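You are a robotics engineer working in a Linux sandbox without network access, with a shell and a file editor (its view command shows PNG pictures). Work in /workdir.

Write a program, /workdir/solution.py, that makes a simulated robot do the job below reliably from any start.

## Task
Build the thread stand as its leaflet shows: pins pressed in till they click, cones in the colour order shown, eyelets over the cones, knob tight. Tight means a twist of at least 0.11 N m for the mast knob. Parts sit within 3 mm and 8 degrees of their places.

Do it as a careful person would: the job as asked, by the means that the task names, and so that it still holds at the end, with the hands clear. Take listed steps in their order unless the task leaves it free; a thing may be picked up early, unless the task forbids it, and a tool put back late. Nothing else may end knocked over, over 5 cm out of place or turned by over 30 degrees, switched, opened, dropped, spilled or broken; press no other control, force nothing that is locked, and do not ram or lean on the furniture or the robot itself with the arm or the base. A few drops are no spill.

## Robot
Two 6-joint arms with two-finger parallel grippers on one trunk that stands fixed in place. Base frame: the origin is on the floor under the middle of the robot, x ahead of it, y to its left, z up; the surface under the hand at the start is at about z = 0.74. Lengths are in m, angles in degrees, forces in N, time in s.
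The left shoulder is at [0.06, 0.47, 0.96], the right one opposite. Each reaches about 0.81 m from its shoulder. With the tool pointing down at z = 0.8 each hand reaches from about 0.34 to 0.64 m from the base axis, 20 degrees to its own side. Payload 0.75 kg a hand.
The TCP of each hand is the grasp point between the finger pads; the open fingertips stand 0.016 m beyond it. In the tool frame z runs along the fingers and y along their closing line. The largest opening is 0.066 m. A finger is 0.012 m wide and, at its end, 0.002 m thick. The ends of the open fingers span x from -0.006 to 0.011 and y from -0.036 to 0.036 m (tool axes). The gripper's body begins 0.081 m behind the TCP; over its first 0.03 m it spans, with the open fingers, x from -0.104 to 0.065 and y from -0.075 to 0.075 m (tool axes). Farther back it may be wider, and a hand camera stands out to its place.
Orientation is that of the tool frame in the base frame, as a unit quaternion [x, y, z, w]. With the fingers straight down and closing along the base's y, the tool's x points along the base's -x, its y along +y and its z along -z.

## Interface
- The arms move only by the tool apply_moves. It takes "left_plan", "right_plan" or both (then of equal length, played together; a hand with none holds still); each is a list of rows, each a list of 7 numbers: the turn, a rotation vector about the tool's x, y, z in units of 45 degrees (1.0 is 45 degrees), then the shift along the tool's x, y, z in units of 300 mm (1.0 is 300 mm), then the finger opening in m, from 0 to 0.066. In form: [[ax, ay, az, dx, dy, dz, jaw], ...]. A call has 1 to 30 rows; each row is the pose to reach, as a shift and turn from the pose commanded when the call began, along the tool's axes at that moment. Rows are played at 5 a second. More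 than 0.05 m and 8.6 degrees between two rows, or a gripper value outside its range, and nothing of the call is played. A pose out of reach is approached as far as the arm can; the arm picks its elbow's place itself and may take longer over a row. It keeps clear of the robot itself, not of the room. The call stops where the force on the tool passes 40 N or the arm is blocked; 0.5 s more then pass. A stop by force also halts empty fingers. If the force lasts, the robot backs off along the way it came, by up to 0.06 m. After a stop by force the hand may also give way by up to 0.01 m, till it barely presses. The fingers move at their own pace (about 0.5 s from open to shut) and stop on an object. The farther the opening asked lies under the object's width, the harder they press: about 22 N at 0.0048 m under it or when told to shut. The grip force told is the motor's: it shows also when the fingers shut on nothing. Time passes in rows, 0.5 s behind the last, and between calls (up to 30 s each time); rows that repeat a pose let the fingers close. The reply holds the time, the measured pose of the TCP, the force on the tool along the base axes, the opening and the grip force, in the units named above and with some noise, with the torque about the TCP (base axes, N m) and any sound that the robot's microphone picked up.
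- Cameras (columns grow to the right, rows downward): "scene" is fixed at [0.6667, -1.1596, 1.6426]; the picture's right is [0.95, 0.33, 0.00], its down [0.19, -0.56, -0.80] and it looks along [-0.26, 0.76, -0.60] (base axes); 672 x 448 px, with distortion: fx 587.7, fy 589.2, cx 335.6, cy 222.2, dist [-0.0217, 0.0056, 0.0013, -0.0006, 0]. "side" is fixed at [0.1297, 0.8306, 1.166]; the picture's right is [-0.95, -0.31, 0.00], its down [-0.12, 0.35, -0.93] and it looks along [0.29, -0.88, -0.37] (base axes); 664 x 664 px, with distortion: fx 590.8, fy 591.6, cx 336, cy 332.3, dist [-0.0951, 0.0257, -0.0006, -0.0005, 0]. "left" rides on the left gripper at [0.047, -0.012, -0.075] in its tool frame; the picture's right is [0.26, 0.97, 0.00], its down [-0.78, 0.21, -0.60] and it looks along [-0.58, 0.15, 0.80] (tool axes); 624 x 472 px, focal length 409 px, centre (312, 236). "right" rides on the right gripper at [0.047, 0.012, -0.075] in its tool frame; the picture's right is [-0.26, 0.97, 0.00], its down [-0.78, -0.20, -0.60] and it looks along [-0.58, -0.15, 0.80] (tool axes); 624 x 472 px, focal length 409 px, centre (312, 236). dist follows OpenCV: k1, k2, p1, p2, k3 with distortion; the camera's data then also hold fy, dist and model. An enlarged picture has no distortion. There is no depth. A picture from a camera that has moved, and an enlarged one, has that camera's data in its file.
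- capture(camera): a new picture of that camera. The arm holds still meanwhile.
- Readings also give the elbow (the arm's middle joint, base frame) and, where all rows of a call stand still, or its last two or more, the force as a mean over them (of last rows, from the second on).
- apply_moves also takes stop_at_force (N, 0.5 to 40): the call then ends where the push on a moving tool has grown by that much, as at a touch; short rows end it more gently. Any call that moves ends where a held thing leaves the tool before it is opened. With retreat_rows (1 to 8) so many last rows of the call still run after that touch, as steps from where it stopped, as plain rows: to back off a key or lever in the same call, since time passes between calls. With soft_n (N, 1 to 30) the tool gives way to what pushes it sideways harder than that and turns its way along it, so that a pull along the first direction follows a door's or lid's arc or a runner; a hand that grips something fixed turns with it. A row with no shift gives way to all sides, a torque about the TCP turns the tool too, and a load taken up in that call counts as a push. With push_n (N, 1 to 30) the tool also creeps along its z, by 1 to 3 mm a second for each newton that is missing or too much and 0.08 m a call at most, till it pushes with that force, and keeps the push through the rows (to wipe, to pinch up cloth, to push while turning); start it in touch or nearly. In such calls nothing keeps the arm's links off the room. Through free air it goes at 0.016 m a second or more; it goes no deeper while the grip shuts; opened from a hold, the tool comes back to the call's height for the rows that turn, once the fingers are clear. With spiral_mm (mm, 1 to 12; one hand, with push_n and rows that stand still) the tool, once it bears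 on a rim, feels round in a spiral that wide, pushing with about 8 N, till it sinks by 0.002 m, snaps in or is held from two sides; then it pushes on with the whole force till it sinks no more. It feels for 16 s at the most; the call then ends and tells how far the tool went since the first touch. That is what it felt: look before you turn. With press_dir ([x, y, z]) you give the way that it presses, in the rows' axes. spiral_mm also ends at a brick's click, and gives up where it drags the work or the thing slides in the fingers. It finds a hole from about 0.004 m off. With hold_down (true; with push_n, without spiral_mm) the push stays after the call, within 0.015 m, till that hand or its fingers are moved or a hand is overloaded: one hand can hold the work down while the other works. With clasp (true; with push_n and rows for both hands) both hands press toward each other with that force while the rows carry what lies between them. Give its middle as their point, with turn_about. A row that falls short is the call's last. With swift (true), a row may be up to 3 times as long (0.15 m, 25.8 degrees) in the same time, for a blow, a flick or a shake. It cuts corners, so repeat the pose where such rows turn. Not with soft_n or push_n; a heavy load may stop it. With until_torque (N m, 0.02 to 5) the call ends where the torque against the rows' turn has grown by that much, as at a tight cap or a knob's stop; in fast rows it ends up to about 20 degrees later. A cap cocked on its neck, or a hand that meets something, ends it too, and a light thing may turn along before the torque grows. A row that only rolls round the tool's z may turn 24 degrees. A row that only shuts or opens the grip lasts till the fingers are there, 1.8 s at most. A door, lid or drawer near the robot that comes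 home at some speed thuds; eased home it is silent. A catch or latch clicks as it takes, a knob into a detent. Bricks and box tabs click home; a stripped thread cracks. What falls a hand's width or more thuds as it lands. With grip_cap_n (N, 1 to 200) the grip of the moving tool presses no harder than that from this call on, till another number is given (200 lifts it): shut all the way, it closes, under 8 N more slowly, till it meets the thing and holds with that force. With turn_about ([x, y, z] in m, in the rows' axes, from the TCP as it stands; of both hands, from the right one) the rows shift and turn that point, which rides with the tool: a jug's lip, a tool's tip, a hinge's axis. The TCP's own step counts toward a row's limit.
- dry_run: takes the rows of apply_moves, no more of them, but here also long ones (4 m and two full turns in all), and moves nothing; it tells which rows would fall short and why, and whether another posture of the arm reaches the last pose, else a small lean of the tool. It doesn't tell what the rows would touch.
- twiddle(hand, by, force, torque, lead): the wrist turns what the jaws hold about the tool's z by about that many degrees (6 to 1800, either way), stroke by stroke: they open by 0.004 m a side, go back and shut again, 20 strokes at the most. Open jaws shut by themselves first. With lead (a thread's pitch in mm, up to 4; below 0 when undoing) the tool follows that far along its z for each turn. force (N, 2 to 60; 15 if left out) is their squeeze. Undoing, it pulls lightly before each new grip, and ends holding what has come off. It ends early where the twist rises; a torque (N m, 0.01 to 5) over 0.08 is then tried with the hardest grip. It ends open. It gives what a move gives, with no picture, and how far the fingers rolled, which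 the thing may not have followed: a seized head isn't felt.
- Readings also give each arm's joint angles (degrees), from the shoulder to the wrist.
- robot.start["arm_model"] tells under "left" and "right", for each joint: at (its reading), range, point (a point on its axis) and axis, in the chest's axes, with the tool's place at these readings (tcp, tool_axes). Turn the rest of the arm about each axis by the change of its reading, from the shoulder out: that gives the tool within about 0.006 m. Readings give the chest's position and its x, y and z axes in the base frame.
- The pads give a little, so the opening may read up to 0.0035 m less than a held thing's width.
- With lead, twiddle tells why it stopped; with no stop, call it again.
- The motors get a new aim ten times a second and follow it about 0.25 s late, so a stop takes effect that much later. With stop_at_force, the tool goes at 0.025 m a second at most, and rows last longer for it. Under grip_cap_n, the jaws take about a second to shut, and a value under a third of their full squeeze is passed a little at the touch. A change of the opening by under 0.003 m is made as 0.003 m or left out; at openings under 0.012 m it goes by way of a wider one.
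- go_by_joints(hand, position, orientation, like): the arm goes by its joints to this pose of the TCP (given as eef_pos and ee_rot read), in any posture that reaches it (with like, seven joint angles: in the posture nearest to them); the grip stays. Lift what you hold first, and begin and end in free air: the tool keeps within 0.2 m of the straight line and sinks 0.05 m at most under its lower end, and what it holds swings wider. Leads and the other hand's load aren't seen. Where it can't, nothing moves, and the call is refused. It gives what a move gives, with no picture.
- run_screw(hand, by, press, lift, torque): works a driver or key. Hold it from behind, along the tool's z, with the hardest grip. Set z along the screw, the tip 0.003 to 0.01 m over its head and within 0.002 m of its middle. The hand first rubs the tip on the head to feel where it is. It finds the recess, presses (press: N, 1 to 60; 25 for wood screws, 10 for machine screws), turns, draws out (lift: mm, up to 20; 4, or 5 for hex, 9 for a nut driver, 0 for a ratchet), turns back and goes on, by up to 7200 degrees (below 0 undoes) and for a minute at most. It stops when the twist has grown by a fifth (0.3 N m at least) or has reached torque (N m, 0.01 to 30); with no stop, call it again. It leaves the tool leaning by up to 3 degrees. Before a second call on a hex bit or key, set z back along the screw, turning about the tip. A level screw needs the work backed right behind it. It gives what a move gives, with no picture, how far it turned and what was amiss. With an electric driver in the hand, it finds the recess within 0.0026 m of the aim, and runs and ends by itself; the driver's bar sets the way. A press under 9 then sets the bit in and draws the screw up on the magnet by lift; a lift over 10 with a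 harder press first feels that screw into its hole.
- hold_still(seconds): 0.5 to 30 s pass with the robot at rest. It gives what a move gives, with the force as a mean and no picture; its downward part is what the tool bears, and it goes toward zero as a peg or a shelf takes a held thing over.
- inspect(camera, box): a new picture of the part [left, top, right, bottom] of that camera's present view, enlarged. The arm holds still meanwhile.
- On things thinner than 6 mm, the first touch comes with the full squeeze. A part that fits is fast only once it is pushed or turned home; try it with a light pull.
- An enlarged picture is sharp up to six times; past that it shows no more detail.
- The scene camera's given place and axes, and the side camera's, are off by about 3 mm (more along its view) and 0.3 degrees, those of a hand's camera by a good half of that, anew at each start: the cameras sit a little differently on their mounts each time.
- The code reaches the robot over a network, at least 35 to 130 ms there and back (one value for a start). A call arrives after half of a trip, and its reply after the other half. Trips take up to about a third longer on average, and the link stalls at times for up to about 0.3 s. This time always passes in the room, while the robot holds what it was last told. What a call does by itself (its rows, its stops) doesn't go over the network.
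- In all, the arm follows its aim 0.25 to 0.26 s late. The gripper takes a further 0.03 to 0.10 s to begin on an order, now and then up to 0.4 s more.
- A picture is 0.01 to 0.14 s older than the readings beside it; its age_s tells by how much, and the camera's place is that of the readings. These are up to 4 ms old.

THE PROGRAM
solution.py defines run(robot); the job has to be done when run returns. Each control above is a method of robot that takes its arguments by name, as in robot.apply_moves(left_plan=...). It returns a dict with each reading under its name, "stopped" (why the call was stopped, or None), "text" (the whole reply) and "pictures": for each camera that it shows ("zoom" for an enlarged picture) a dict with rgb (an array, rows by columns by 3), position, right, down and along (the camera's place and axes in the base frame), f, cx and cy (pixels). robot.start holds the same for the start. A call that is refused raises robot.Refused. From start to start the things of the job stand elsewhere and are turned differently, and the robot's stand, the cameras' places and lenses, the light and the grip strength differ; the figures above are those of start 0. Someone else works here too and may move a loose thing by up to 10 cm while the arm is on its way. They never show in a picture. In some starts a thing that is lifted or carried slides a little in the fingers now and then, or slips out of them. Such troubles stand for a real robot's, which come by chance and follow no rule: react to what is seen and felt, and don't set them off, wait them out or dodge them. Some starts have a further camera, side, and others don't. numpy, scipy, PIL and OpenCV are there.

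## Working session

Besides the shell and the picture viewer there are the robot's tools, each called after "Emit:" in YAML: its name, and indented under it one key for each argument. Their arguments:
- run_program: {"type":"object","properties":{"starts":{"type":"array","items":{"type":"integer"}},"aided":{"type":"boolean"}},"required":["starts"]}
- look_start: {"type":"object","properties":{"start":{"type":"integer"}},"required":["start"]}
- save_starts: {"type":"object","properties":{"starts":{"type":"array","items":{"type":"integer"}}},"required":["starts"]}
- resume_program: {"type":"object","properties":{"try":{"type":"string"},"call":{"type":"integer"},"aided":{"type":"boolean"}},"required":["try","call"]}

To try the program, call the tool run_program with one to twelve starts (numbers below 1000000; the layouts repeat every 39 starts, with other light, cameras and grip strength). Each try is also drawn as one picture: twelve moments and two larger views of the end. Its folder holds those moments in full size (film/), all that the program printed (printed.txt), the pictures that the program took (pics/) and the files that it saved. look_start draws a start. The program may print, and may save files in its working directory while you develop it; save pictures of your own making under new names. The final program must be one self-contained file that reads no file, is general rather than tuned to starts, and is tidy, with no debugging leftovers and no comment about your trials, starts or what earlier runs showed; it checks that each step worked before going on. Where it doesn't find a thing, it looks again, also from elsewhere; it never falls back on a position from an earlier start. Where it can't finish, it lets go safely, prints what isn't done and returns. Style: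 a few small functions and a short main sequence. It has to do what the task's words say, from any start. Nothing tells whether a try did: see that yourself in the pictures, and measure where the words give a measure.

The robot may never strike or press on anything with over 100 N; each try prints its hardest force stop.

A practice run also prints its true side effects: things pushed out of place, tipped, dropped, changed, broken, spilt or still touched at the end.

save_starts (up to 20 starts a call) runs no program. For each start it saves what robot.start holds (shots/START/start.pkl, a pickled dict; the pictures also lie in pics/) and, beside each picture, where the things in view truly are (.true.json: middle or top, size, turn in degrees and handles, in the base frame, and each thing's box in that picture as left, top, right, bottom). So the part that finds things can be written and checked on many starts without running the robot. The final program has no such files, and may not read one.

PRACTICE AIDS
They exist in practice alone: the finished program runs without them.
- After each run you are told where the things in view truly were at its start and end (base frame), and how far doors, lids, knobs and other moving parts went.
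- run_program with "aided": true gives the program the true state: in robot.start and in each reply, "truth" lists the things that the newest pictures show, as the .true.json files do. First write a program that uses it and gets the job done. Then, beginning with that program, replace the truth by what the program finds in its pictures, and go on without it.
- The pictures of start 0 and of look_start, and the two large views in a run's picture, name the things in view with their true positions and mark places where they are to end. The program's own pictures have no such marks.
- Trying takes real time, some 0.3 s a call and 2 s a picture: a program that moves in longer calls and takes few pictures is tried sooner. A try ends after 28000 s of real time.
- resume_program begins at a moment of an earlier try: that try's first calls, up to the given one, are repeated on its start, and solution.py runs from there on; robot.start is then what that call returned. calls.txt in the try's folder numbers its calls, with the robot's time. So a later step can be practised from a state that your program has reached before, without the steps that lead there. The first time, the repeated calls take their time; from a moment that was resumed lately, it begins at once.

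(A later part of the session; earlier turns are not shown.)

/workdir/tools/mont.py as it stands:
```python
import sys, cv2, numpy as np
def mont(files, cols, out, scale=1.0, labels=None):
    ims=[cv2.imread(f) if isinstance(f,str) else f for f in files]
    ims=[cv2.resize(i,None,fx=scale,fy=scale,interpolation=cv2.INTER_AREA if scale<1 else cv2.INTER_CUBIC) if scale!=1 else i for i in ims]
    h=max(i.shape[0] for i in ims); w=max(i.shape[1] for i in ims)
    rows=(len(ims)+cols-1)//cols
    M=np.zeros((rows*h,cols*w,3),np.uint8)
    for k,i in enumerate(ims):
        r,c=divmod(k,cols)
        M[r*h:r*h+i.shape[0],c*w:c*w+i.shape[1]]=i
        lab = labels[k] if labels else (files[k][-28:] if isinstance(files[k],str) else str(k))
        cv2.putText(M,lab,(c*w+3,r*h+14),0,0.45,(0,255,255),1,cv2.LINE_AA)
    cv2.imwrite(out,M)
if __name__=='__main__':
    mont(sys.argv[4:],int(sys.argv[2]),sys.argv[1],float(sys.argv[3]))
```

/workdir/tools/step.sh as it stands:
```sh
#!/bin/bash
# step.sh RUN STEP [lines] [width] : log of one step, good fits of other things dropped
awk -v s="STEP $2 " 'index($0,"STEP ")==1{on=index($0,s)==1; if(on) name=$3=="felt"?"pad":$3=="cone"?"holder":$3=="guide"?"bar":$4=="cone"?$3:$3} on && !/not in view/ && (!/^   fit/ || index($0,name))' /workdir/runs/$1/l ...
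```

```bash
cd /workdir; bash tools/step.sh 053_start41 20 150 150
```

```text
STEP 20 guide bar cpu 306 wall 1826
PLAN guide bar at [326. 252. 740.] left cost 2.3 tilt 48 off 31 goal [0. 0. 200.]
 LOOK 724 guide bar
 fit 1984 l guide bar 0.71 w 0.9 d [0.3 0.1 -0.2] [-0.1 -0. 0.1] 
 fit 1985 l guide bar 0.55 w 0.7 d [-0.1 0. 0.] [-0. -0. 0.] 
 fit 1986 l guide bar 0.74 w 0.4 d [0. -0.1 -0.1] [-0. 0. -0.] 
 fit 1987 l guide bar 0.56 w 0.6 d [-0.1 0. 0.] [-0. -0. 0.] 
 locate guide bar [0.74 0.56] own [-11.4 34.4 0.2 0.1 -0. -8.9]
 fit 1988 l guide bar 0.69 w 0.7 d [0.2 -0. -0.3] [-0.2 0.1 0.] 
 fit 1989 l guide bar 0.55 w 0.3 d [-0. -0.1 -0.] [-0. -0. -0.] 
 fit 1990 l guide bar 0.75 w 0.5 d [0.1 -0.2 -0.1] [-0. 0. 0.] 
 fit 1991 l guide bar 0.53 w 0.3 d [-0. -0. 0.] [0. -0. -0.] 
 locate guide bar [0.75 0.53] own [-11.5 35. -0.1 0.2 -0.1 -9.]
 fit 1992 l guide bar 0.61 w 2.3 d [0.7 -2.5 -1.5] [-0.4 0. -0.1] 
 fit 1993 l guide bar 0.69 w 0.8 d [-0.1 0. 0.] [-0. -0. -0.] 
 fit 1994 l guide bar 0.62 w 0.7 d [0.1 -0.4 -0.1] [-0. 0. -0.] 
 fit 1995 l guide bar 0.69 w 0.7 d [-0.1 0.1 0.] [-0. -0. -0.] 
 locate guide bar [0.69 0.62] own [-11.8 37.3 -0.9 0.5 -0.1 -9.1]
1244.6 l settle p [324.3 216.5 771.8] err [-1. -4.1 0.9] [-0.3 0.1 -0.5] F [-3.4 3.4 3.3] gap 0.0333 0.1 
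1246.2 l settle p [325.5 221.9 770.6] err [0.2 1.3 -0.2] [0.1 0. 0.] F [-3.7 4.6 2.1] gap 0.0333 0.1 
1247.6 l lower 0.0 p [326.1 220.6 758.4] err [0.8 -0. 0.] [-0. -0.2 0.1] F [-2.1 5.4 3.8] gap 0.0333 0.1 
1248.6 l gripped p [326.3 220.2 758.1] F [-1.6 3.41 2.36] gap 0.0171 30.8 
 watch right merit 2.79 az 177 el -3 dist 0.21
 LOOK 734 guide bar
 fit 2000 r guide bar 0.45 w 2.8 d [0.1 -2.8 6.3] [-8.9 1.4 0.5] 
 fit 2001 l guide bar 0.21 w 1.5 d [-0.4 -0.7 0.1] [0.1 0. -0.3] FAIL
 fit 2002 r guide bar 0.18 w 0.8 d [0.1 -0. -0.2] [-0. 0.1 -0.] FAIL
 fit 2003 l guide bar 0.15 w 1.1 d [-0.2 -0.1 -0.4] [0.1 0.1 -0.3] FAIL
 fit 2004 r guide bar 0.35 w 0.5 d [0. -0.3 -0.] [-0.1 0.1 -0.] FAIL
 fit 2005 l guide bar 0.47 w 4.6 d [-0.8 -0.7 -1.9] [3.2 -0.1 -1.] 
 fit 2006 r guide bar 0.26 w 0.2 d [-0. -0. 0.1] [0. -0. 0.] FAIL
 fit 2007 l guide bar 0.29 w 2.7 d [0.3 0.5 0.3] [0.1 -0.1 0.1] FAIL
 locate guide bar [0. 0.47 0. 0.] own [-3.5 -0.3 0.9 1.3 -5.6 -0.6]
 fit 2008 r guide bar 0.28 w 3.9 d [1.9 0.8 1.3] [4.3 -3.1 3.5] FAIL
 fit 2009 l guide bar 0.45 w 2.9 d [1.8 -6.7 2.3] [-0.1 -0.1 3.2] 
 fit 2010 r guide bar 0.23 w 2.4 d [-0.2 0.3 1.7] [-0. -0.1 -0.] FAIL
 fit 2011 l guide bar 0.44 w 0.9 d [-0.1 0.6 0.1] [0.1 0. 0.] 
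 fit 2012 r guide bar 0.29 w 4.0 d [-0.1 -0.3 2.5] [-3.4 -0. -0.] FAIL
 fit 2013 l guide bar 0.45 w 0.9 d [0.1 -0.5 -0.1] [-0.1 0. -0.] 
 fit 2014 r guide bar 0.26 w 2.5 d [-0.2 0. 1.8] [-0.1 -0.1 -0.] FAIL
 fit 2015 l guide bar 0.43 w 0.5 d [0. 0. -0.] [-0. 0.1 -0.] 
 locate guide bar [0. 0.45 0. 0.43] own [-6. 0.4 3.3 -2.4 -0.1 -2.1]
 fit 2016 l guide bar 0.45 w 5.7 d [-2.9 -11.2 7.4] [-8.4 3.7 -5.4] 
 fit 2017 l guide bar 0.40 w 4.8 d [0.9 -3. -0.3] [-1.7 0.3 -0.1] FAIL
 fit 2018 r guide bar 0.19 w 2.7 d [-0.5 2.3 -0.3] [0.9 0. 0.1] FAIL
 fit 2019 l guide bar 0.45 w 1.9 d [0.1 -1.1 -0.] [-0.7 0.1 0.1] 
 fit 2020 l guide bar 0.39 w 2.6 d [0.5 -1.7 0.1] [-1.3 -0. -0.] FAIL
 fit 2021 r guide bar 0.19 w 3.6 d [-0.3 3. -0.7] [1.6 0.1 0.1] FAIL
 locate guide bar [0. 0. 0. 0.45] own [-10.5 -0.3 6. 6.5 -9.1 0.7]
Trying again: the guide bar is not where it was thought to be.
1260.7 l MISHAP guide bar p [501.3 -30.1 1000.9] F [-9.5 6.7 -3.] gap 0.0171 31.1 
 believed [500. -65. 987.] text: time_s: 1260.7 left_eef_pos: [0.504, -0.0337, 0.9981] left_ee_rot: [0.652, 0.644, -0.27, 0.296] left_contact_force: [
 truth [('guide bar', [0.476, -0.148, 0.997], [0.28, 0.076, 0.012], -90.0)]
STATE mishap2022 call 739
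1273.2 l ease 32.3 p [499.7 -30.9 1013.6] err [-1.5 -0.7 -32.3] [-0.3 -0.3 -0.9] F [-10.9 8.6 -3.1] gap 0.0171 31.2 
1275.0 l ease 19.2 p [500.2 -30.5 1026.6] err [-1.1 -0.4 -19.2] [-0.4 -0.4 -0.5] F [-9.9 8.4 -3.2] gap 0.0171 30.7 
1277.7 l ease 8.6 p [500.3 -30.3 1037.3] err [-0.9 -0.2 -8.6] [-0.2 -0.5 -0.6] F [0.1 1.3 -0.5] gap 0.0171 31.1 
1281.7 l ease -3.1 p [498.6 -30.2 1049.] err [-2.7 -0.1 3.1] [-0.6 -0.2 -0.7] F [-4.7 3.3 -1.8] gap 0.0171 30.7 
 locate base [0.5 0.74 0.52 0.54] own [-26.9 2.5 -0.3 0. -0. -1.3]
 locate base [0.68 0.42 0.7 0.] own [-32.9 2.6 -0.3 0. -0. -1.3]
 locate base [0.7 0.41 0.72 0.53] own [-31.8 2.3 -0.3 -0. -0. -1.4]
 locate rack [0.88 0.98 1. 1.] own [-5.7 -9.1 -0.1 -0.1 0.1 4.5]
Trying FAILED STEP no way to bring the guide bar to its place
STATE s20 call 764
```

```bash
cd /workdir; bash tools/step.sh 053_start52 19 170 150
```

```text
STEP 19 guide bar cpu 333 wall 1868
PLAN guide bar at [354. 294. 740.] left cost 3.6 tilt 48 off 73 goal [0. 0. 200.]
 LOOK 764 guide bar
 fit 2163 l guide bar 0.79 w 1.4 d [0.3 -2. -0.3] [-0.1 0.1 -0.] 
 fit 2164 l guide bar 0.82 w 1.4 d [0.1 -0.6 -0.3] [-0.1 0.1 -0.] 
 fit 2165 l guide bar 0.81 w 0.3 d [0. -0.1 -0.1] [-0. -0. -0.] 
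 fit 2166 l guide bar 0.81 w 0.6 d [0. -0.2 -0.1] [-0. 0. 0.] 
 locate guide bar [0.81 0.81] own [0.6 -3.9 -0.1 -0.1 0.1 5.1]
1345.9 l settle p [357.6 364.8 770.] err [-1.7 0.4 -0.4] [0.1 0.3 0.4] F [-3.3 -1.6 2.6] gap 0.0339 0.0 
1347.5 l settle p [359.8 364.9 770.7] err [0.5 0.4 0.2] [-0.1 -0.2 -0.1] F [-3.1 -0.9 2.6] gap 0.0339 0.0 
1348.9 l lower -0.1 p [359. 365.1 757.8] err [-0.3 0.6 -0.1] [-0.1 -0. -0.2] F [-3.1 -0.2 3.] gap 0.0339 0.1 
1350.0 l gripped p [359.7 364.6 757.7] F [-2.61 -0.08 3.17] gap 0.0173 20.2 
 watch right merit 2.67 az 171 el -8 dist 0.21
 LOOK 773 guide bar
 fit 2170 r guide bar 0.27 w 4.6 d [0.7 11.3 5.1] [-6.8 -0.3 0.6] FAIL
 fit 2171 l guide bar 0.86 w 1.2 d [0.3 2. 0.5] [0.5 0.7 0.5] 
 fit 2172 r guide bar 0.90 w 1.9 d [0.1 -0.3 -1.2] [0.1 0.1 0.] 
 fit 2173 l guide bar 0.96 w 0.7 d [0. -0. -0.1] [0. 0. 0.] 
 fit 2174 r guide bar 0.41 w 4.3 d [-0.3 0.4 3.4] [-0.8 -0. -0.] 
 fit 2175 l guide bar 0.00 w 6.6 d [-1.5 -0.5 -1.1] [0.3 0.1 -0.9] FAIL
 fit 2176 r guide bar 0.30 w 0.1 d [0. -0. -0.] [-0. 0. -0.] FAIL
 fit 2177 l guide bar 0.19 w 1.0 d [-0.1 -0.1 -0.] [0.1 -0. -0.1] FAIL
 locate guide bar [0.41 0. 0. 0.] own [-1.2 -0.1 -3.8 0.1 -0.3 -0.8]
 fit 2178 r guide bar 0.31 w 3.0 d [2.5 11.9 7.3] [-9.5 -2.1 1.8] FAIL
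 fit 2179 l guide bar 0.79 w 1.5 d [0.1 2. 0.8] [0.8 0. 0.8] 
 fit 2180 r guide bar 0.91 w 2.7 d [0.1 -0.3 -1.5] [-0.1 0. -0.] 
 fit 2181 l guide bar 0.94 w 2.0 d [0.1 0.2 -0.3] [0.1 0.1 0.] 
 fit 2182 r guide bar 0.41 w 4.5 d [-0.1 0.4 3.5] [-0.9 0.4 -0.] 
 fit 2183 l guide bar 0.24 w 2.9 d [0.4 0.1 -0.3] [-0.2 -0.1 0.3] FAIL
 fit 2184 r guide bar 0.30 w 0.8 d [0. -0. -0.1] [-0. 0. -0.] FAIL
 fit 2185 l guide bar 0.05 w 1.4 d [0.1 0.1 0.1] [-0.1 -0. 0.2] FAIL
 locate guide bar [0.41 0. 0. 0.] own [-1.3 -0.7 -4.3 -0.3 -0.2 -0.8]
 fit 2186 l guide bar 0.93 w 1.1 d [1. -3.5 -0.2] [0.5 0.4 0.4] 
 fit 2187 r guide bar 0.97 w 0.6 d [0.2 -0.9 -0.3] [0.1 -0. 0.1] 
 fit 2188 l guide bar 0.78 w 1.3 d [0. 0. 0.1] [-0.1 -0.4 -0.] 
 fit 2189 r guide bar 0.46 w 2.5 d [-0. -2.5 0.1] [0. -0.5 0.] 
 fit 2190 l guide bar 0.97 w 0.7 d [-0.2 0. 0.2] [-0.1 -0. -0.1] 
 fit 2191 r guide bar 0.89 w 2.3 d [-0. 1.1 -0.2] [0.1 -0.2 -0.] 
 fit 2192 l guide bar 0.73 w 1.8 d [-0.1 0.1 0.2] [-0. 0.2 0.] 
 fit 2193 r guide bar 0.52 w 2.5 d [-0.1 -0.8 -0.] [-0. -0.4 0.] 
 locate guide bar [0.52 0.73 0.89 0.97] own [-4.5 0.7 4.7 -0.9 0.5 0.4]
 where guide bar [-0.1 -6.2 36.1] lean [-1.2 -0.5] yaw 0.3 own [-4.5 0.7 4.7 -0.9 0.5 0.4]
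1368.9 l settle p [550.1 70.5 986.3] err [0. 0.5 -2.9] [0.2 -0.1 -0.2] F [2.5 -1.7 1.3] gap 0.0173 19.8 
1370.8 l settle p [550.5 70.2 991.2] err [0.4 0.2 1.9] [0.2 -0.2 0.2] F [1.1 -1.5 1.7] gap 0.0173 20.2 
1372.6 l settle p [550.4 70.1 988.] err [0.2 0.1 -1.3] [0. 0.4 0.2] F [-2.7 1.1 0.6] gap 0.0173 19.6 
1373.9 l lower 5.4 p [550.5 68.8 983.6] err [0.4 -1.2 5.4] [-0.7 -0. 0.] F [10.9 -5.4 3.1] gap 0.0173 20.3 
1374.9 l lower 1.5 p [550.1 69.2 979.8] err [0. -0.8 1.5] [-0.5 -0. 0.2] F [-1.6 1.2 2.3] gap 0.0173 20.1 
 LOOK 782 guide bar
 fit 2197 r guide bar 0.45 w 2.1 d [0.1 -2.2 5.7] [-1.9 -0.1 0.1] 
 fit 2198 l guide bar 0.67 w 5.4 d [-1. 0.5 -1.7] [-0.4 0.4 0.2] 
 fit 2199 r guide bar 0.09 w 3.2 d [-0.3 -0.2 0.5] [-0. -0.1 -0.] FAIL
 fit 2200 l guide bar 0.84 w 2.6 d [0. -0.3 -0.3] [-0.1 0.1 0.] 
 fit 2201 r guide bar 0.43 w 1.3 d [-0.4 0.5 0.1] [0.3 -0. -0.1] 
 fit 2202 l guide bar 0.67 w 2.1 d [0.1 -0.2 -0.] [-0.3 0.1 0.2] 
 fit 2203 r guide bar 0.20 w 4.2 d [-0.3 -0.2 0.6] [-0. -0. -0.] FAIL
 fit 2204 l guide bar 0.80 w 2.0 d [0. -0.2 -0.2] [-0.1 0.1 -0.] 
 locate guide bar [0.43 0.67 0. 0.8] own [-6.1 -0.4 5.3 -0.7 -1.9 -0.1]
 fit 2205 r guide bar 0.52 w 2.8 d [-0.2 -9.3 -8.8] [-3.2 1.7 0.1] 
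 fit 2206 l guide bar 0.15 w 2.5 d [3.1 2.1 0.4] [-0.3 -0. 2.3] FAIL
 fit 2207 r guide bar 0.45 w 1.6 d [-0. -0.4 -0.] [0.1 -0.2 -0.2] 
 fit 2208 l guide bar 0.10 w 3.4 d [3.4 2.1 0.5] [-0.3 -0.1 2.4] FAIL
 fit 2209 r guide bar 0.51 w 0.3 d [0.1 -0.1 0.] [-0. -0. 0.1] 
 fit 2210 l guide bar 0.16 w 3.3 d [3.3 2.2 0.6] [-0.3 -0. 2.4] FAIL
 fit 2211 r guide bar 0.45 w 0.5 d [0.1 0.2 -0.] [0. -0. 0.1] 
 fit 2212 l guide bar 0.10 w 4.0 d [3.2 1.9 0.5] [-0.3 -0. 2.1] FAIL
 locate guide bar [0.51 0. 0.45 0.] own [-1.4 0.8 20. -0. -2.7 -0.7]
 fit 2213 l guide bar 0.90 w 2.3 d [-1.5 3. 4.2] [-3.3 -0.7 -0.4] 
 fit 2214 r guide bar 0.35 w 1.3 d [-0.2 3.1 0.6] [-0.1 0.6 -0.] FAIL
 fit 2215 l guide bar 0.76 w 2.0 d [-0.3 -0.7 0.3] [0.1 1.1 0.1] 
 fit 2216 r guide bar 0.22 w 1.1 d [-0.1 0.6 0.4] [-0. 0.2 -0.] FAIL
 fit 2217 l guide bar 0.97 w 0.2 d [-0. 0.1 -0.] [-0. 0. 0.] 
 fit 2218 r guide bar 0.42 w 0.8 d [-0.1 0.2 0.4] [-0. 0.1 -0.] 
 fit 2219 l guide bar 0.76 w 1.0 d [-0.1 0.2 0.1] [0. 0. -0.] 
 fit 2220 r guide bar 0.24 w 0.9 d [-0. -0.4 0.1] [-0. -0. -0.] FAIL
 locate guide bar [0. 0.76 0.42 0.97] own [-3. -0.6 1.9 -0.2 -2.7 0.3]
 where guide bar [-1.2 -1.2 23.2] lean [0.3 3.4] yaw 0.0 own [-6.1 -0.4 5.3 -0.7 -1.9 -0.1]
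 LOOK 787 guide bar
 fit 2224 r guide bar 0.53 w 3.4 d [-2.8 -2.1 -0.4] [-0.4 -0.8 -2.1] 
 fit 2225 l guide bar 0.00 w 6.6 d [2.3 1.5 0.7] [-0.2 -0.4 1.7] FAIL
 fit 2226 r guide bar 0.97 w 0.5 d [-0.1 -0.1 -0.] [-0. 0. -0.1] 
 fit 2227 l guide bar 0.10 w 3.0 d [0.3 0.1 1.3] [-0.1 -0.2 0.3] FAIL
 fit 2228 r guide bar 0.49 w 0.8 d [-0.3 -0.1 -0.] [-0. -0.1 -0.2] 
 fit 2229 l guide bar 0.22 w 3.1 d [1. 0.6 0.5] [-0. -0.2 0.4] FAIL
 fit 2230 r guide bar 0.97 w 0.4 d [0. 0. -0.] [0. 0. 0.] 
 fit 2231 l guide bar 0.11 w 2.9 d [0.3 0.2 1.2] [-0.1 -0.2 0.4] FAIL
 locate guide bar [0.49 0. 0.97 0.] own [-7. -0.6 7.4 0.3 -2.3 2.1]
 fit 2232 r guide bar 0.26 w 4.6 d [1.3 21.1 7.1] [-9.7 -3. 0.6] FAIL
 fit 2233 l guide bar 0.85 w 3.3 d [-1.6 10.6 2.] [-0.4 0.1 -0.2] 
 fit 2234 r guide bar 0.18 w 2.5 d [-0.3 -0.3 1.2] [-0.1 -0.2 -0.1] FAIL
 fit 2235 l guide bar 0.92 w 2.3 d [0.2 0.1 -0.4] [0.1 0.3 0.1] 
 fit 2236 r guide bar 0.43 w 3.2 d [-0.7 -1.6 1.7] [-0.1 -0. -0.1] 
 fit 2237 l guide bar 0.77 w 3.4 d [0.1 0.7 -1.1] [0. -0.1 0.1] 
 fit 2238 r guide bar 0.17 w 1.1 d [0.1 -0. -0.2] [-0. 0. 0.] FAIL
 fit 2239 l guide bar 0.98 w 0.9 d [0. 0. -0.1] [0. 0. 0.] 
 locate guide bar [0.43 0.77 0. 0.98] own [0.1 -1.8 -3.1 -0.5 -2.2 -0.2]
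 fit 2240 l guide bar 0.77 w 0.6 d [-0.6 -0.1 0.8] [-0.9 0.1 -0.6] 
 fit 2241 r guide bar 0.97 w 1.0 d [0.3 0.6 -0.6] [0. -0.6 0.] 
 fit 2242 l guide bar 0.72 w 1.9 d [-0.3 3.4 0.3] [-0.1 0.6 -0.] 
 fit 2243 r guide bar 0.44 w 0.8 d [-0.1 -0.7 0.1] [0. -0.2 0.] 
 fit 2244 l guide bar 0.89 w 1.4 d [-0.4 -0. 0.5] [-0.3 -0. -0.3] 
 fit 2245 r guide bar 0.90 w 2.6 d [0.3 0.2 -0.5] [0.2 -0.1 0.1] 
 fit 2246 l guide bar 0.70 w 1.4 d [-0. 0.1 0.1] [-0. -0. 0.] 
 fit 2247 r guide bar 0.42 w 0.6 d [0. -0.1 0.] [0. 0. 0.] 
 locate guide bar [0.42 0.7 0.9 0.89] own [-3.6 -0.4 3.1 -0.5 -2.9 0.6]
 where guide bar [0.5 1.7 35.4] lean [0.4 0.4] yaw -1.0 own [-3.6 -0.4 3.1 -0.5 -2.9 0.6]
1385.4 l settle p [548.9 68.1 988.2] err [0.2 0.5 -1.2] [-0. 0.1 -0.2] F [0. 0. 0.2] gap 0.0173 19.7 
1386.7 l lower 5.6 p [549.8 66.4 984.] err [1.1 -1.3 5.6] [-0.6 -0.1 0.1] F [12.3 -6.5 1.9] gap 0.0173 20.3 
1387.9 l lower 5.7 p [549.3 66.9 984.1] err [0.6 -0.8 5.7] [-0.6 -0.2 0.1] F [12.7 -6. 1.5] gap 0.0173 20.1 
1388.9 l lower 2.8 p [549.3 67.6 981.2] err [0.6 -0. 2.8] [-0.2 -0.2 0.] F [-4.9 3.4 2.2] gap 0.0173 19.2 
1389.8 l lower 2.9 p [548.6 67.4 981.3] err [-0.2 -0.2 2.9] [-0.2 -0. -0.1] F [-8.9 4.9 1.1] gap 0.0173 20.0 
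1390.6 l lower 1.0 p [550. 66.8 979.4] err [1.2 -0.9 1.] [-0.3 -0.2 0.4] F [5.3 -2. 4.2] gap 0.0173 20.6 
 LOOK 797 guide bar
 fit 2251 r guide bar 0.45 w 2.5 d [-0.7 -3.5 5.8] [-2.3 -0.1 -0.5] 
 fit 2252 l guide bar 0.61 w 4.9 d [1.3 1. -1.1] [-0.3 0.3 1.4] 
 fit 2253 r guide bar 0.24 w 1.3 d [0. -0. -0.2] [-0.1 0.1 -0.] FAIL
 fit 2254 l guide bar 0.88 w 2.9 d [-0.2 -0.2 -0.2] [-0.2 0.2 0.] 
 fit 2255 r guide bar 0.50 w 1.7 d [-0.3 0.2 0.] [0.7 -0.1 -0.2] 
 fit 2256 l guide bar 0.58 w 3.0 d [0.3 -0. -0.] [-0.4 0.1 0.2] 
 fit 2257 r guide bar 0.23 w 1.2 d [0.1 -0. -0.2] [-0. 0.1 -0.] FAIL
 fit 2258 l guide bar 0.86 w 2.9 d [-0.1 -0.1 -0.1] [-0.2 0.1 0.] 
 locate guide bar [0.5 0.58 0. 0.86] own [-6.1 -0.8 3.8 -0.6 -5.6 -0.5]
 fit 2259 r guide bar 0.24 w 4.5 d [1.4 -2. 29.7] [-9. -3.4 0.8] FAIL
 fit 2260 l guide bar 0.75 w 2.8 d [-0.6 6.2 5.7] [-3.1 0.4 0.6] 
 fit 2261 r guide bar 0.31 w 1.3 d [0. 0.5 0.3] [0.1 0. 0.] FAIL
 fit 2262 l guide bar 0.91 w 1.3 d [-0.2 -0.1 -0.] [-0.1 0. -0.] 
 fit 2263 r guide bar 0.32 w 4.1 d [0.1 1. 1.3] [-2.4 -0.3 -0.] FAIL
 fit 2264 l guide bar 0.81 w 0.5 d [-0.1 0.4 0.1] [-0. 0.1 -0.] 
 fit 2265 r guide bar 0.31 w 0.9 d [0.1 0.3 0.2] [0. 0. 0.] FAIL
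 fit 2266 l guide bar 0.90 w 1.6 d [0.1 -0.1 -0.3] [0.1 0.1 0.] 
 locate guide bar [0. 0.81 0. 0.9] own [-0.3 -1.7 -3. -0.5 -6. -0.2]
 fit 2267 l guide bar 0.99 w 0.7 d [-0.1 1.7 5.1] [-4.1 0.4 0.] 
 fit 2268 r guide bar 0.43 w 0.2 d [-0. -0. 0.] [-0. -0. -0.] 
 fit 2269 l guide bar 0.75 w 1.7 d [-0.2 1. 0.3] [0. 0.7 0.] 
 fit 2270 r guide bar 0.23 w 1.4 d [-0.1 -0.3 0.2] [-0. -0. -0.] FAIL
 fit 2271 l guide bar 0.97 w 0.4 d [-0. -0.3 -0.1] [-0. -0. -0.] 
 fit 2272 r guide bar 0.44 w 0.3 d [-0. 0. 0.] [-0. -0. -0.] 
 fit 2273 l guide bar 0.76 w 1.1 d [-0. 0.5 0.1] [0. 0.1 0.] 
 fit 2274 r guide bar 0.25 w 1.5 d [-0. -0.4 0.2] [-0. -0.1 -0.] FAIL
 locate guide bar [0. 0.76 0.44 0.97] own [-1.8 -0.6 0.5 0.2 -6.9 -0.1]
 where guide bar [1.4 -2.5 22.6] lean [0.3 3.3] yaw 1.0 own [-6.1 -0.8 3.8 -0.6 -5.6 -0.5]
 LOOK 802 guide bar
 fit 2278 r guide bar 0.58 w 2.9 d [-1.8 -3.8 1.5] [-1.2 -0.7 -1.3] 
 fit 2279 l guide bar 0.69 w 4.8 d [0.6 0.2 1.9] [-0.2 -0.1 0.9] 
 fit 2280 r guide bar 0.78 w 1.4 d [-0.2 -0.1 0.2] [-0.1 -0. -0.] 
 fit 2281 l guide bar 0.62 w 1.8 d [0.1 0.1 0.2] [0. -0. -0.] 
 fit 2282 r guide bar 0.48 w 0.8 d [-0.1 -0.4 -0.1] [-0.1 -0. -0.1] 
 fit 2283 l guide bar 0.65 w 1.4 d [0. 0.5 0.1] [0. -0.1 0.1] 
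 fit 2284 r guide bar 0.78 w 1.2 d [-0.1 -0.1 0.1] [-0.1 -0. -0.] 
 fit 2285 l guide bar 0.59 w 1.6 d [0.1 0. 0.1] [0. -0. -0.] 
 locate guide bar [0.48 0.65 0.78 0.59] own [-9.8 -1.3 4.8 -1.1 -7.1 0.6]
 fit 2286 r guide bar 0.44 w 3.3 d [0.8 14.8 -14.3] [-2.3 0.5 0.3] 
 fit 2287 l guide bar 0.16 w 4.9 d [2.6 0.9 0.3] [-0.3 -0.1 1.7] FAIL
 fit 2288 r guide bar 0.64 w 3.2 d [-0.1 0.2 0.5] [-0.1 -0.3 0.4] 
 fit 2289 l guide bar 0.02 w 0.4 d [-0.1 -0. 0.1] [-0. -0. 0.] FAIL
 fit 2290 r guide bar 0.46 w 1.3 d [0.1 0. -0.3] [-0. 0.3 -0.] 
 fit 2291 l guide bar 0.13 w 3.1 d [-0.6 -0.9 0.5] [0.1 0. -0.8] FAIL
 fit 2292 r guide bar 0.68 w 2.6 d [-0.2 0. 0.4] [-0. -0.1 0.] 
 fit 2293 l guide bar 0.00 w 0.1 d [-0. -0. 0.] [-0. -0. -0.] FAIL
 locate guide bar [0.46 0. 0.68 0.] own [16.4 -0.9 5.9 -0.8 -8. -1.2]
 fit 2294 l guide bar 0.92 w 1.6 d [-1. 6. 3.2] [-2.4 0. -1.2] 
 fit 2295 r guide bar 0.85 w 3.2 d [0.6 -4.1 -1.3] [0.4 -1.4 0.2] 
 fit 2296 l guide bar 0.72 w 1.9 d [-0.1 0. -0.] [-0. 0.4 0.1] 
 fit 2297 r guide bar 0.41 w 2.1 d [-0.3 0.3 -0.4] [0. 0.1 -0.] 
 fit 2298 l guide bar 0.95 w 0.7 d [0. 0.3 0.2] [-0. 0. -0.] 
 fit 2299 r guide bar 0.85 w 0.7 d [-0. -0.3 -0.] [0. -0. 0.] 
 fit 2300 l guide bar 0.73 w 1.6 d [-0. -0. -0.1] [-0. 0.1 0.] 
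 fit 2301 r guide bar 0.44 w 2.1 d [-0.2 0.1 -0.3] [0. 0. -0.] 
 locate guide bar [0.44 0.73 0.85 0.95] own [-4.3 -0.4 1.9 -0.6 -7.7 0.7]
 where guide bar [0.1 -5.2 39.6] lean [-0.7 1.2] yaw -0.6 own [-9.8 -1.3 4.8 -1.1 -7.1 0.6]
1400.5 l settle p [548.8 71.3 990.2] err [-0.1 -0.7 2.8] [-0.1 0.1 0.1] F [11.6 -6.6 1.] gap 0.0173 20.1 
```

```bash
cd /workdir; python tools/mont.py view/a.jpg 3 0.8 runs/053_start52/fits/{2170,2171,2172,2173,2197,2198,2199,2200,2225}.jpg; python tools/mont.py view/b.jpg 3 0.8 runs/053_start41/fits/{1984,1985,1992,2000,2001,2002}.jpg; bash tools/step.sh 053_start52 19 2000 150 | grep -v '^ fit' | tail -n +38 | grep -v locate | head -80
```

```text
 where guide bar [1.4 -2.5 22.6] lean [0.3 3.3] yaw 1.0 own [-6.1 -0.8 3.8 -0.6 -5.6 -0.5]
 LOOK 802 guide bar
 where guide bar [0.1 -5.2 39.6] lean [-0.7 1.2] yaw -0.6 own [-9.8 -1.3 4.8 -1.1 -7.1 0.6]
1400.5 l settle p [548.8 71.3 990.2] err [-0.1 -0.7 2.8] [-0.1 0.1 0.1] F [11.6 -6.6 1.] gap 0.0173 20.1 
1402.1 l settle p [548.2 71.7 986.8] err [-0.7 -0.3 -0.5] [0.2 0.1 -0.] F [13.1 -6.9 1.] gap 0.0173 19.5 
1403.8 l settle p [549.1 72.3 987.6] err [0.2 0.3 0.3] [-0.1 -0.1 0.1] F [12.9 -6.7 0.7] gap 0.0173 19.8 
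1405.1 l lower 2.6 p [549.2 70.4 979.] err [0.3 -1.6 2.6] [-0.7 -0.2 -0.1] F [4. -1.4 4.1] gap 0.0173 20.4 
1406.0 l lower 2.5 p [548.9 70.3 978.9] err [0.1 -1.7 2.5] [-0.7 -0.1 -0.1] F [5.5 -2.2 3.7] gap 0.0173 19.8 
1407.0 l lower -0.3 p [547.5 72. 976.1] err [-1.4 0. -0.3] [-0. 0.5 -0.] F [-8.8 5.4 0.5] gap 0.0173 20.0 
 LOOK 812 guide bar
 where guide bar [-1. 7.2 21.9] lean [-0.8 5.6] yaw 1.6 own [-4.1 -1.3 0. -2. -12.6 1.4]
 LOOK 817 guide bar
 where guide bar [-2.9 6.8 25.7] lean [2.6 0.6] yaw 0.6 own [0.2 -1.3 -3.2 -0.3 -13.2 0.]
1420.1 l settle p [543.8 62.6 1003.1] err [-7.3 4.3 2.8] [0.2 -0.1 -0.6] F [-6.6 3.8 -1.8] gap 0.0173 20.3 
1422.3 l settle p [547.4 61. 1002.7] err [-3.7 2.7 2.5] [-0.4 -0.4 -0.2] F [-1.6 1.1 0.4] gap 0.0173 19.9 
1424.5 l settle p [548.5 59.8 982.5] err [-2.7 1.5 -17.8] [0.7 0.9 -0.1] F [0.8 -1.6 -4.] gap 0.0173 19.9 
1426.7 l settle p [545.5 61.1 1005.6] err [-5.6 2.9 5.3] [-0.3 -0.4 -0.1] F [-5. 3.3 -2.] gap 0.0173 20.1 
 LOOK 825 guide bar
 where guide bar [-7.7 2.3 44.] lean [-0.8 0.2] yaw -0.1 own [-0.1 -1.8 -2.4 -0.4 -13.1 0.1]
1432.1 l settle p [551.9 60.4 985.5] err [-1.4 1. -3.2] [-0.1 -0. 0.1] F [1.3 -1.6 -1.6] gap 0.0173 19.7 
1434.2 l settle p [550.8 61.4 999.3] err [-2.5 1.9 10.5] [-0.6 -1.2 -0.3] F [-1.3 0.9 0.5] gap 0.0173 20.2 
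1436.5 l settle p [549.6 60.3 982.7] err [-3.7 0.9 -6.1] [0.2 0.5 0.2] F [5.4 -3.5 3.] gap 0.0173 19.9 
1438.7 l settle p [548.8 61.7 989.7] err [-4.5 2.2 1.] [0.1 0.1 -0.3] F [-6.5 2.9 -0.3] gap 0.0173 20.1 
1439.6 l lower 11.7 p [549.2 61.9 989.4] err [-4.1 2.5 11.7] [0.1 0.1 -0.2] F [-5.3 2.1 -0.5] gap 0.0173 19.9 
1441.1 l lower 1.7 p [551.3 61.7 979.5] err [-2. 2.3 1.7] [0.5 0.5 0.2] F [5.9 -3.7 1.4] gap 0.0175 19.0 
 LOOK 835 guide bar
 where guide bar [-1.7 6.4 22.7] lean [0.6 5.7] yaw 0.2 own [0.2 -1.7 -3.9 -0.1 -19.1 -0.]
 LOOK 840 guide bar
 where guide bar [-21.4 12.6 44.7] lean [-0.4 -0.3] yaw 0.5 own [-0.2 -1.5 -3.9 -0.5 -18.8 0.2]
1451.5 l settle p [532.4 72.2 995.1] err [-21.5 16. -4.7] [0.7 1. 0.2] F [-6.7 3.3 -2.4] gap 0.0173 19.9 
1453.6 l settle p [537.7 66.8 992.2] err [-16.2 10.6 -7.6] [-0.1 -0.4 -0.1] F [1.3 -0.5 -1.4] gap 0.0173 20.0 
1455.4 l settle p [536.1 68.2 990.4] err [-17.8 12. -9.4] [0.2 0.4 -0.2] F [-1.3 0.3 -0.5] gap 0.0173 19.7 
1457.2 l settle p [535.8 67.9 986.] err [-18. 11.6 -13.8] [0.2 0.7 0.1] F [-0.7 0.8 -2.6] gap 0.0173 19.8 
Trying again: the left hand does not get to its place.
1457.2 l MISHAP guide bar p [535.8 67.9 986.] F [-0.7 0.8 -2.6] gap 0.0173 19.8 
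 believed [534. 1. 969.] text: time_s: 1457.2 left_eef_pos: [0.5373, 0.0608, 0.9937] left_ee_rot: [0.665, 0.695, -0.204, 0.182] left_contact_force: [-
 truth [('guide bar', [0.505, -0.001, 0.976], [0.28, 0.076, 0.012], -91.0)]
STATE mishap2422 call 849
1460.3 l ease 29.2 p [533.9 69.8 1001.8] err [-1.9 1.9 -29.2] [-0.2 -0.5 0.4] F [-3.6 2.1 -2.2] gap 0.0173 20.2 
1461.2 l ease 27.2 p [534. 69.6 1003.8] err [-1.8 1.7 -27.2] [-0.3 -0.8 0.3] F [-3.9 1.4 -1.2] gap 0.0173 20.1 
1465.5 l ease 36.1 p [535.5 67.3 994.9] err [-0.4 -0.5 -36.1] [-0.5 -0.6 0.1] F [7.6 -3.8 -0.6] gap 0.0173 20.3 
1471.8 l ease 21.9 p [536.9 65.1 1009.1] err [1.1 -2.8 -21.9] [-1.7 -2.4 -0.1] F [0.8 -0.5 -2.2] gap 0.0173 19.5 
1473.5 l ease 3.6 p [528.1 72.4 1027.4] err [-7.7 4.5 -3.6] [-1. -1.8 0.3] F [-7. 4.3 -2.9] gap 0.0173 19.8 
Trying FAILED STEP no way to bring the guide bar to its place
STATE s19 call 875
```

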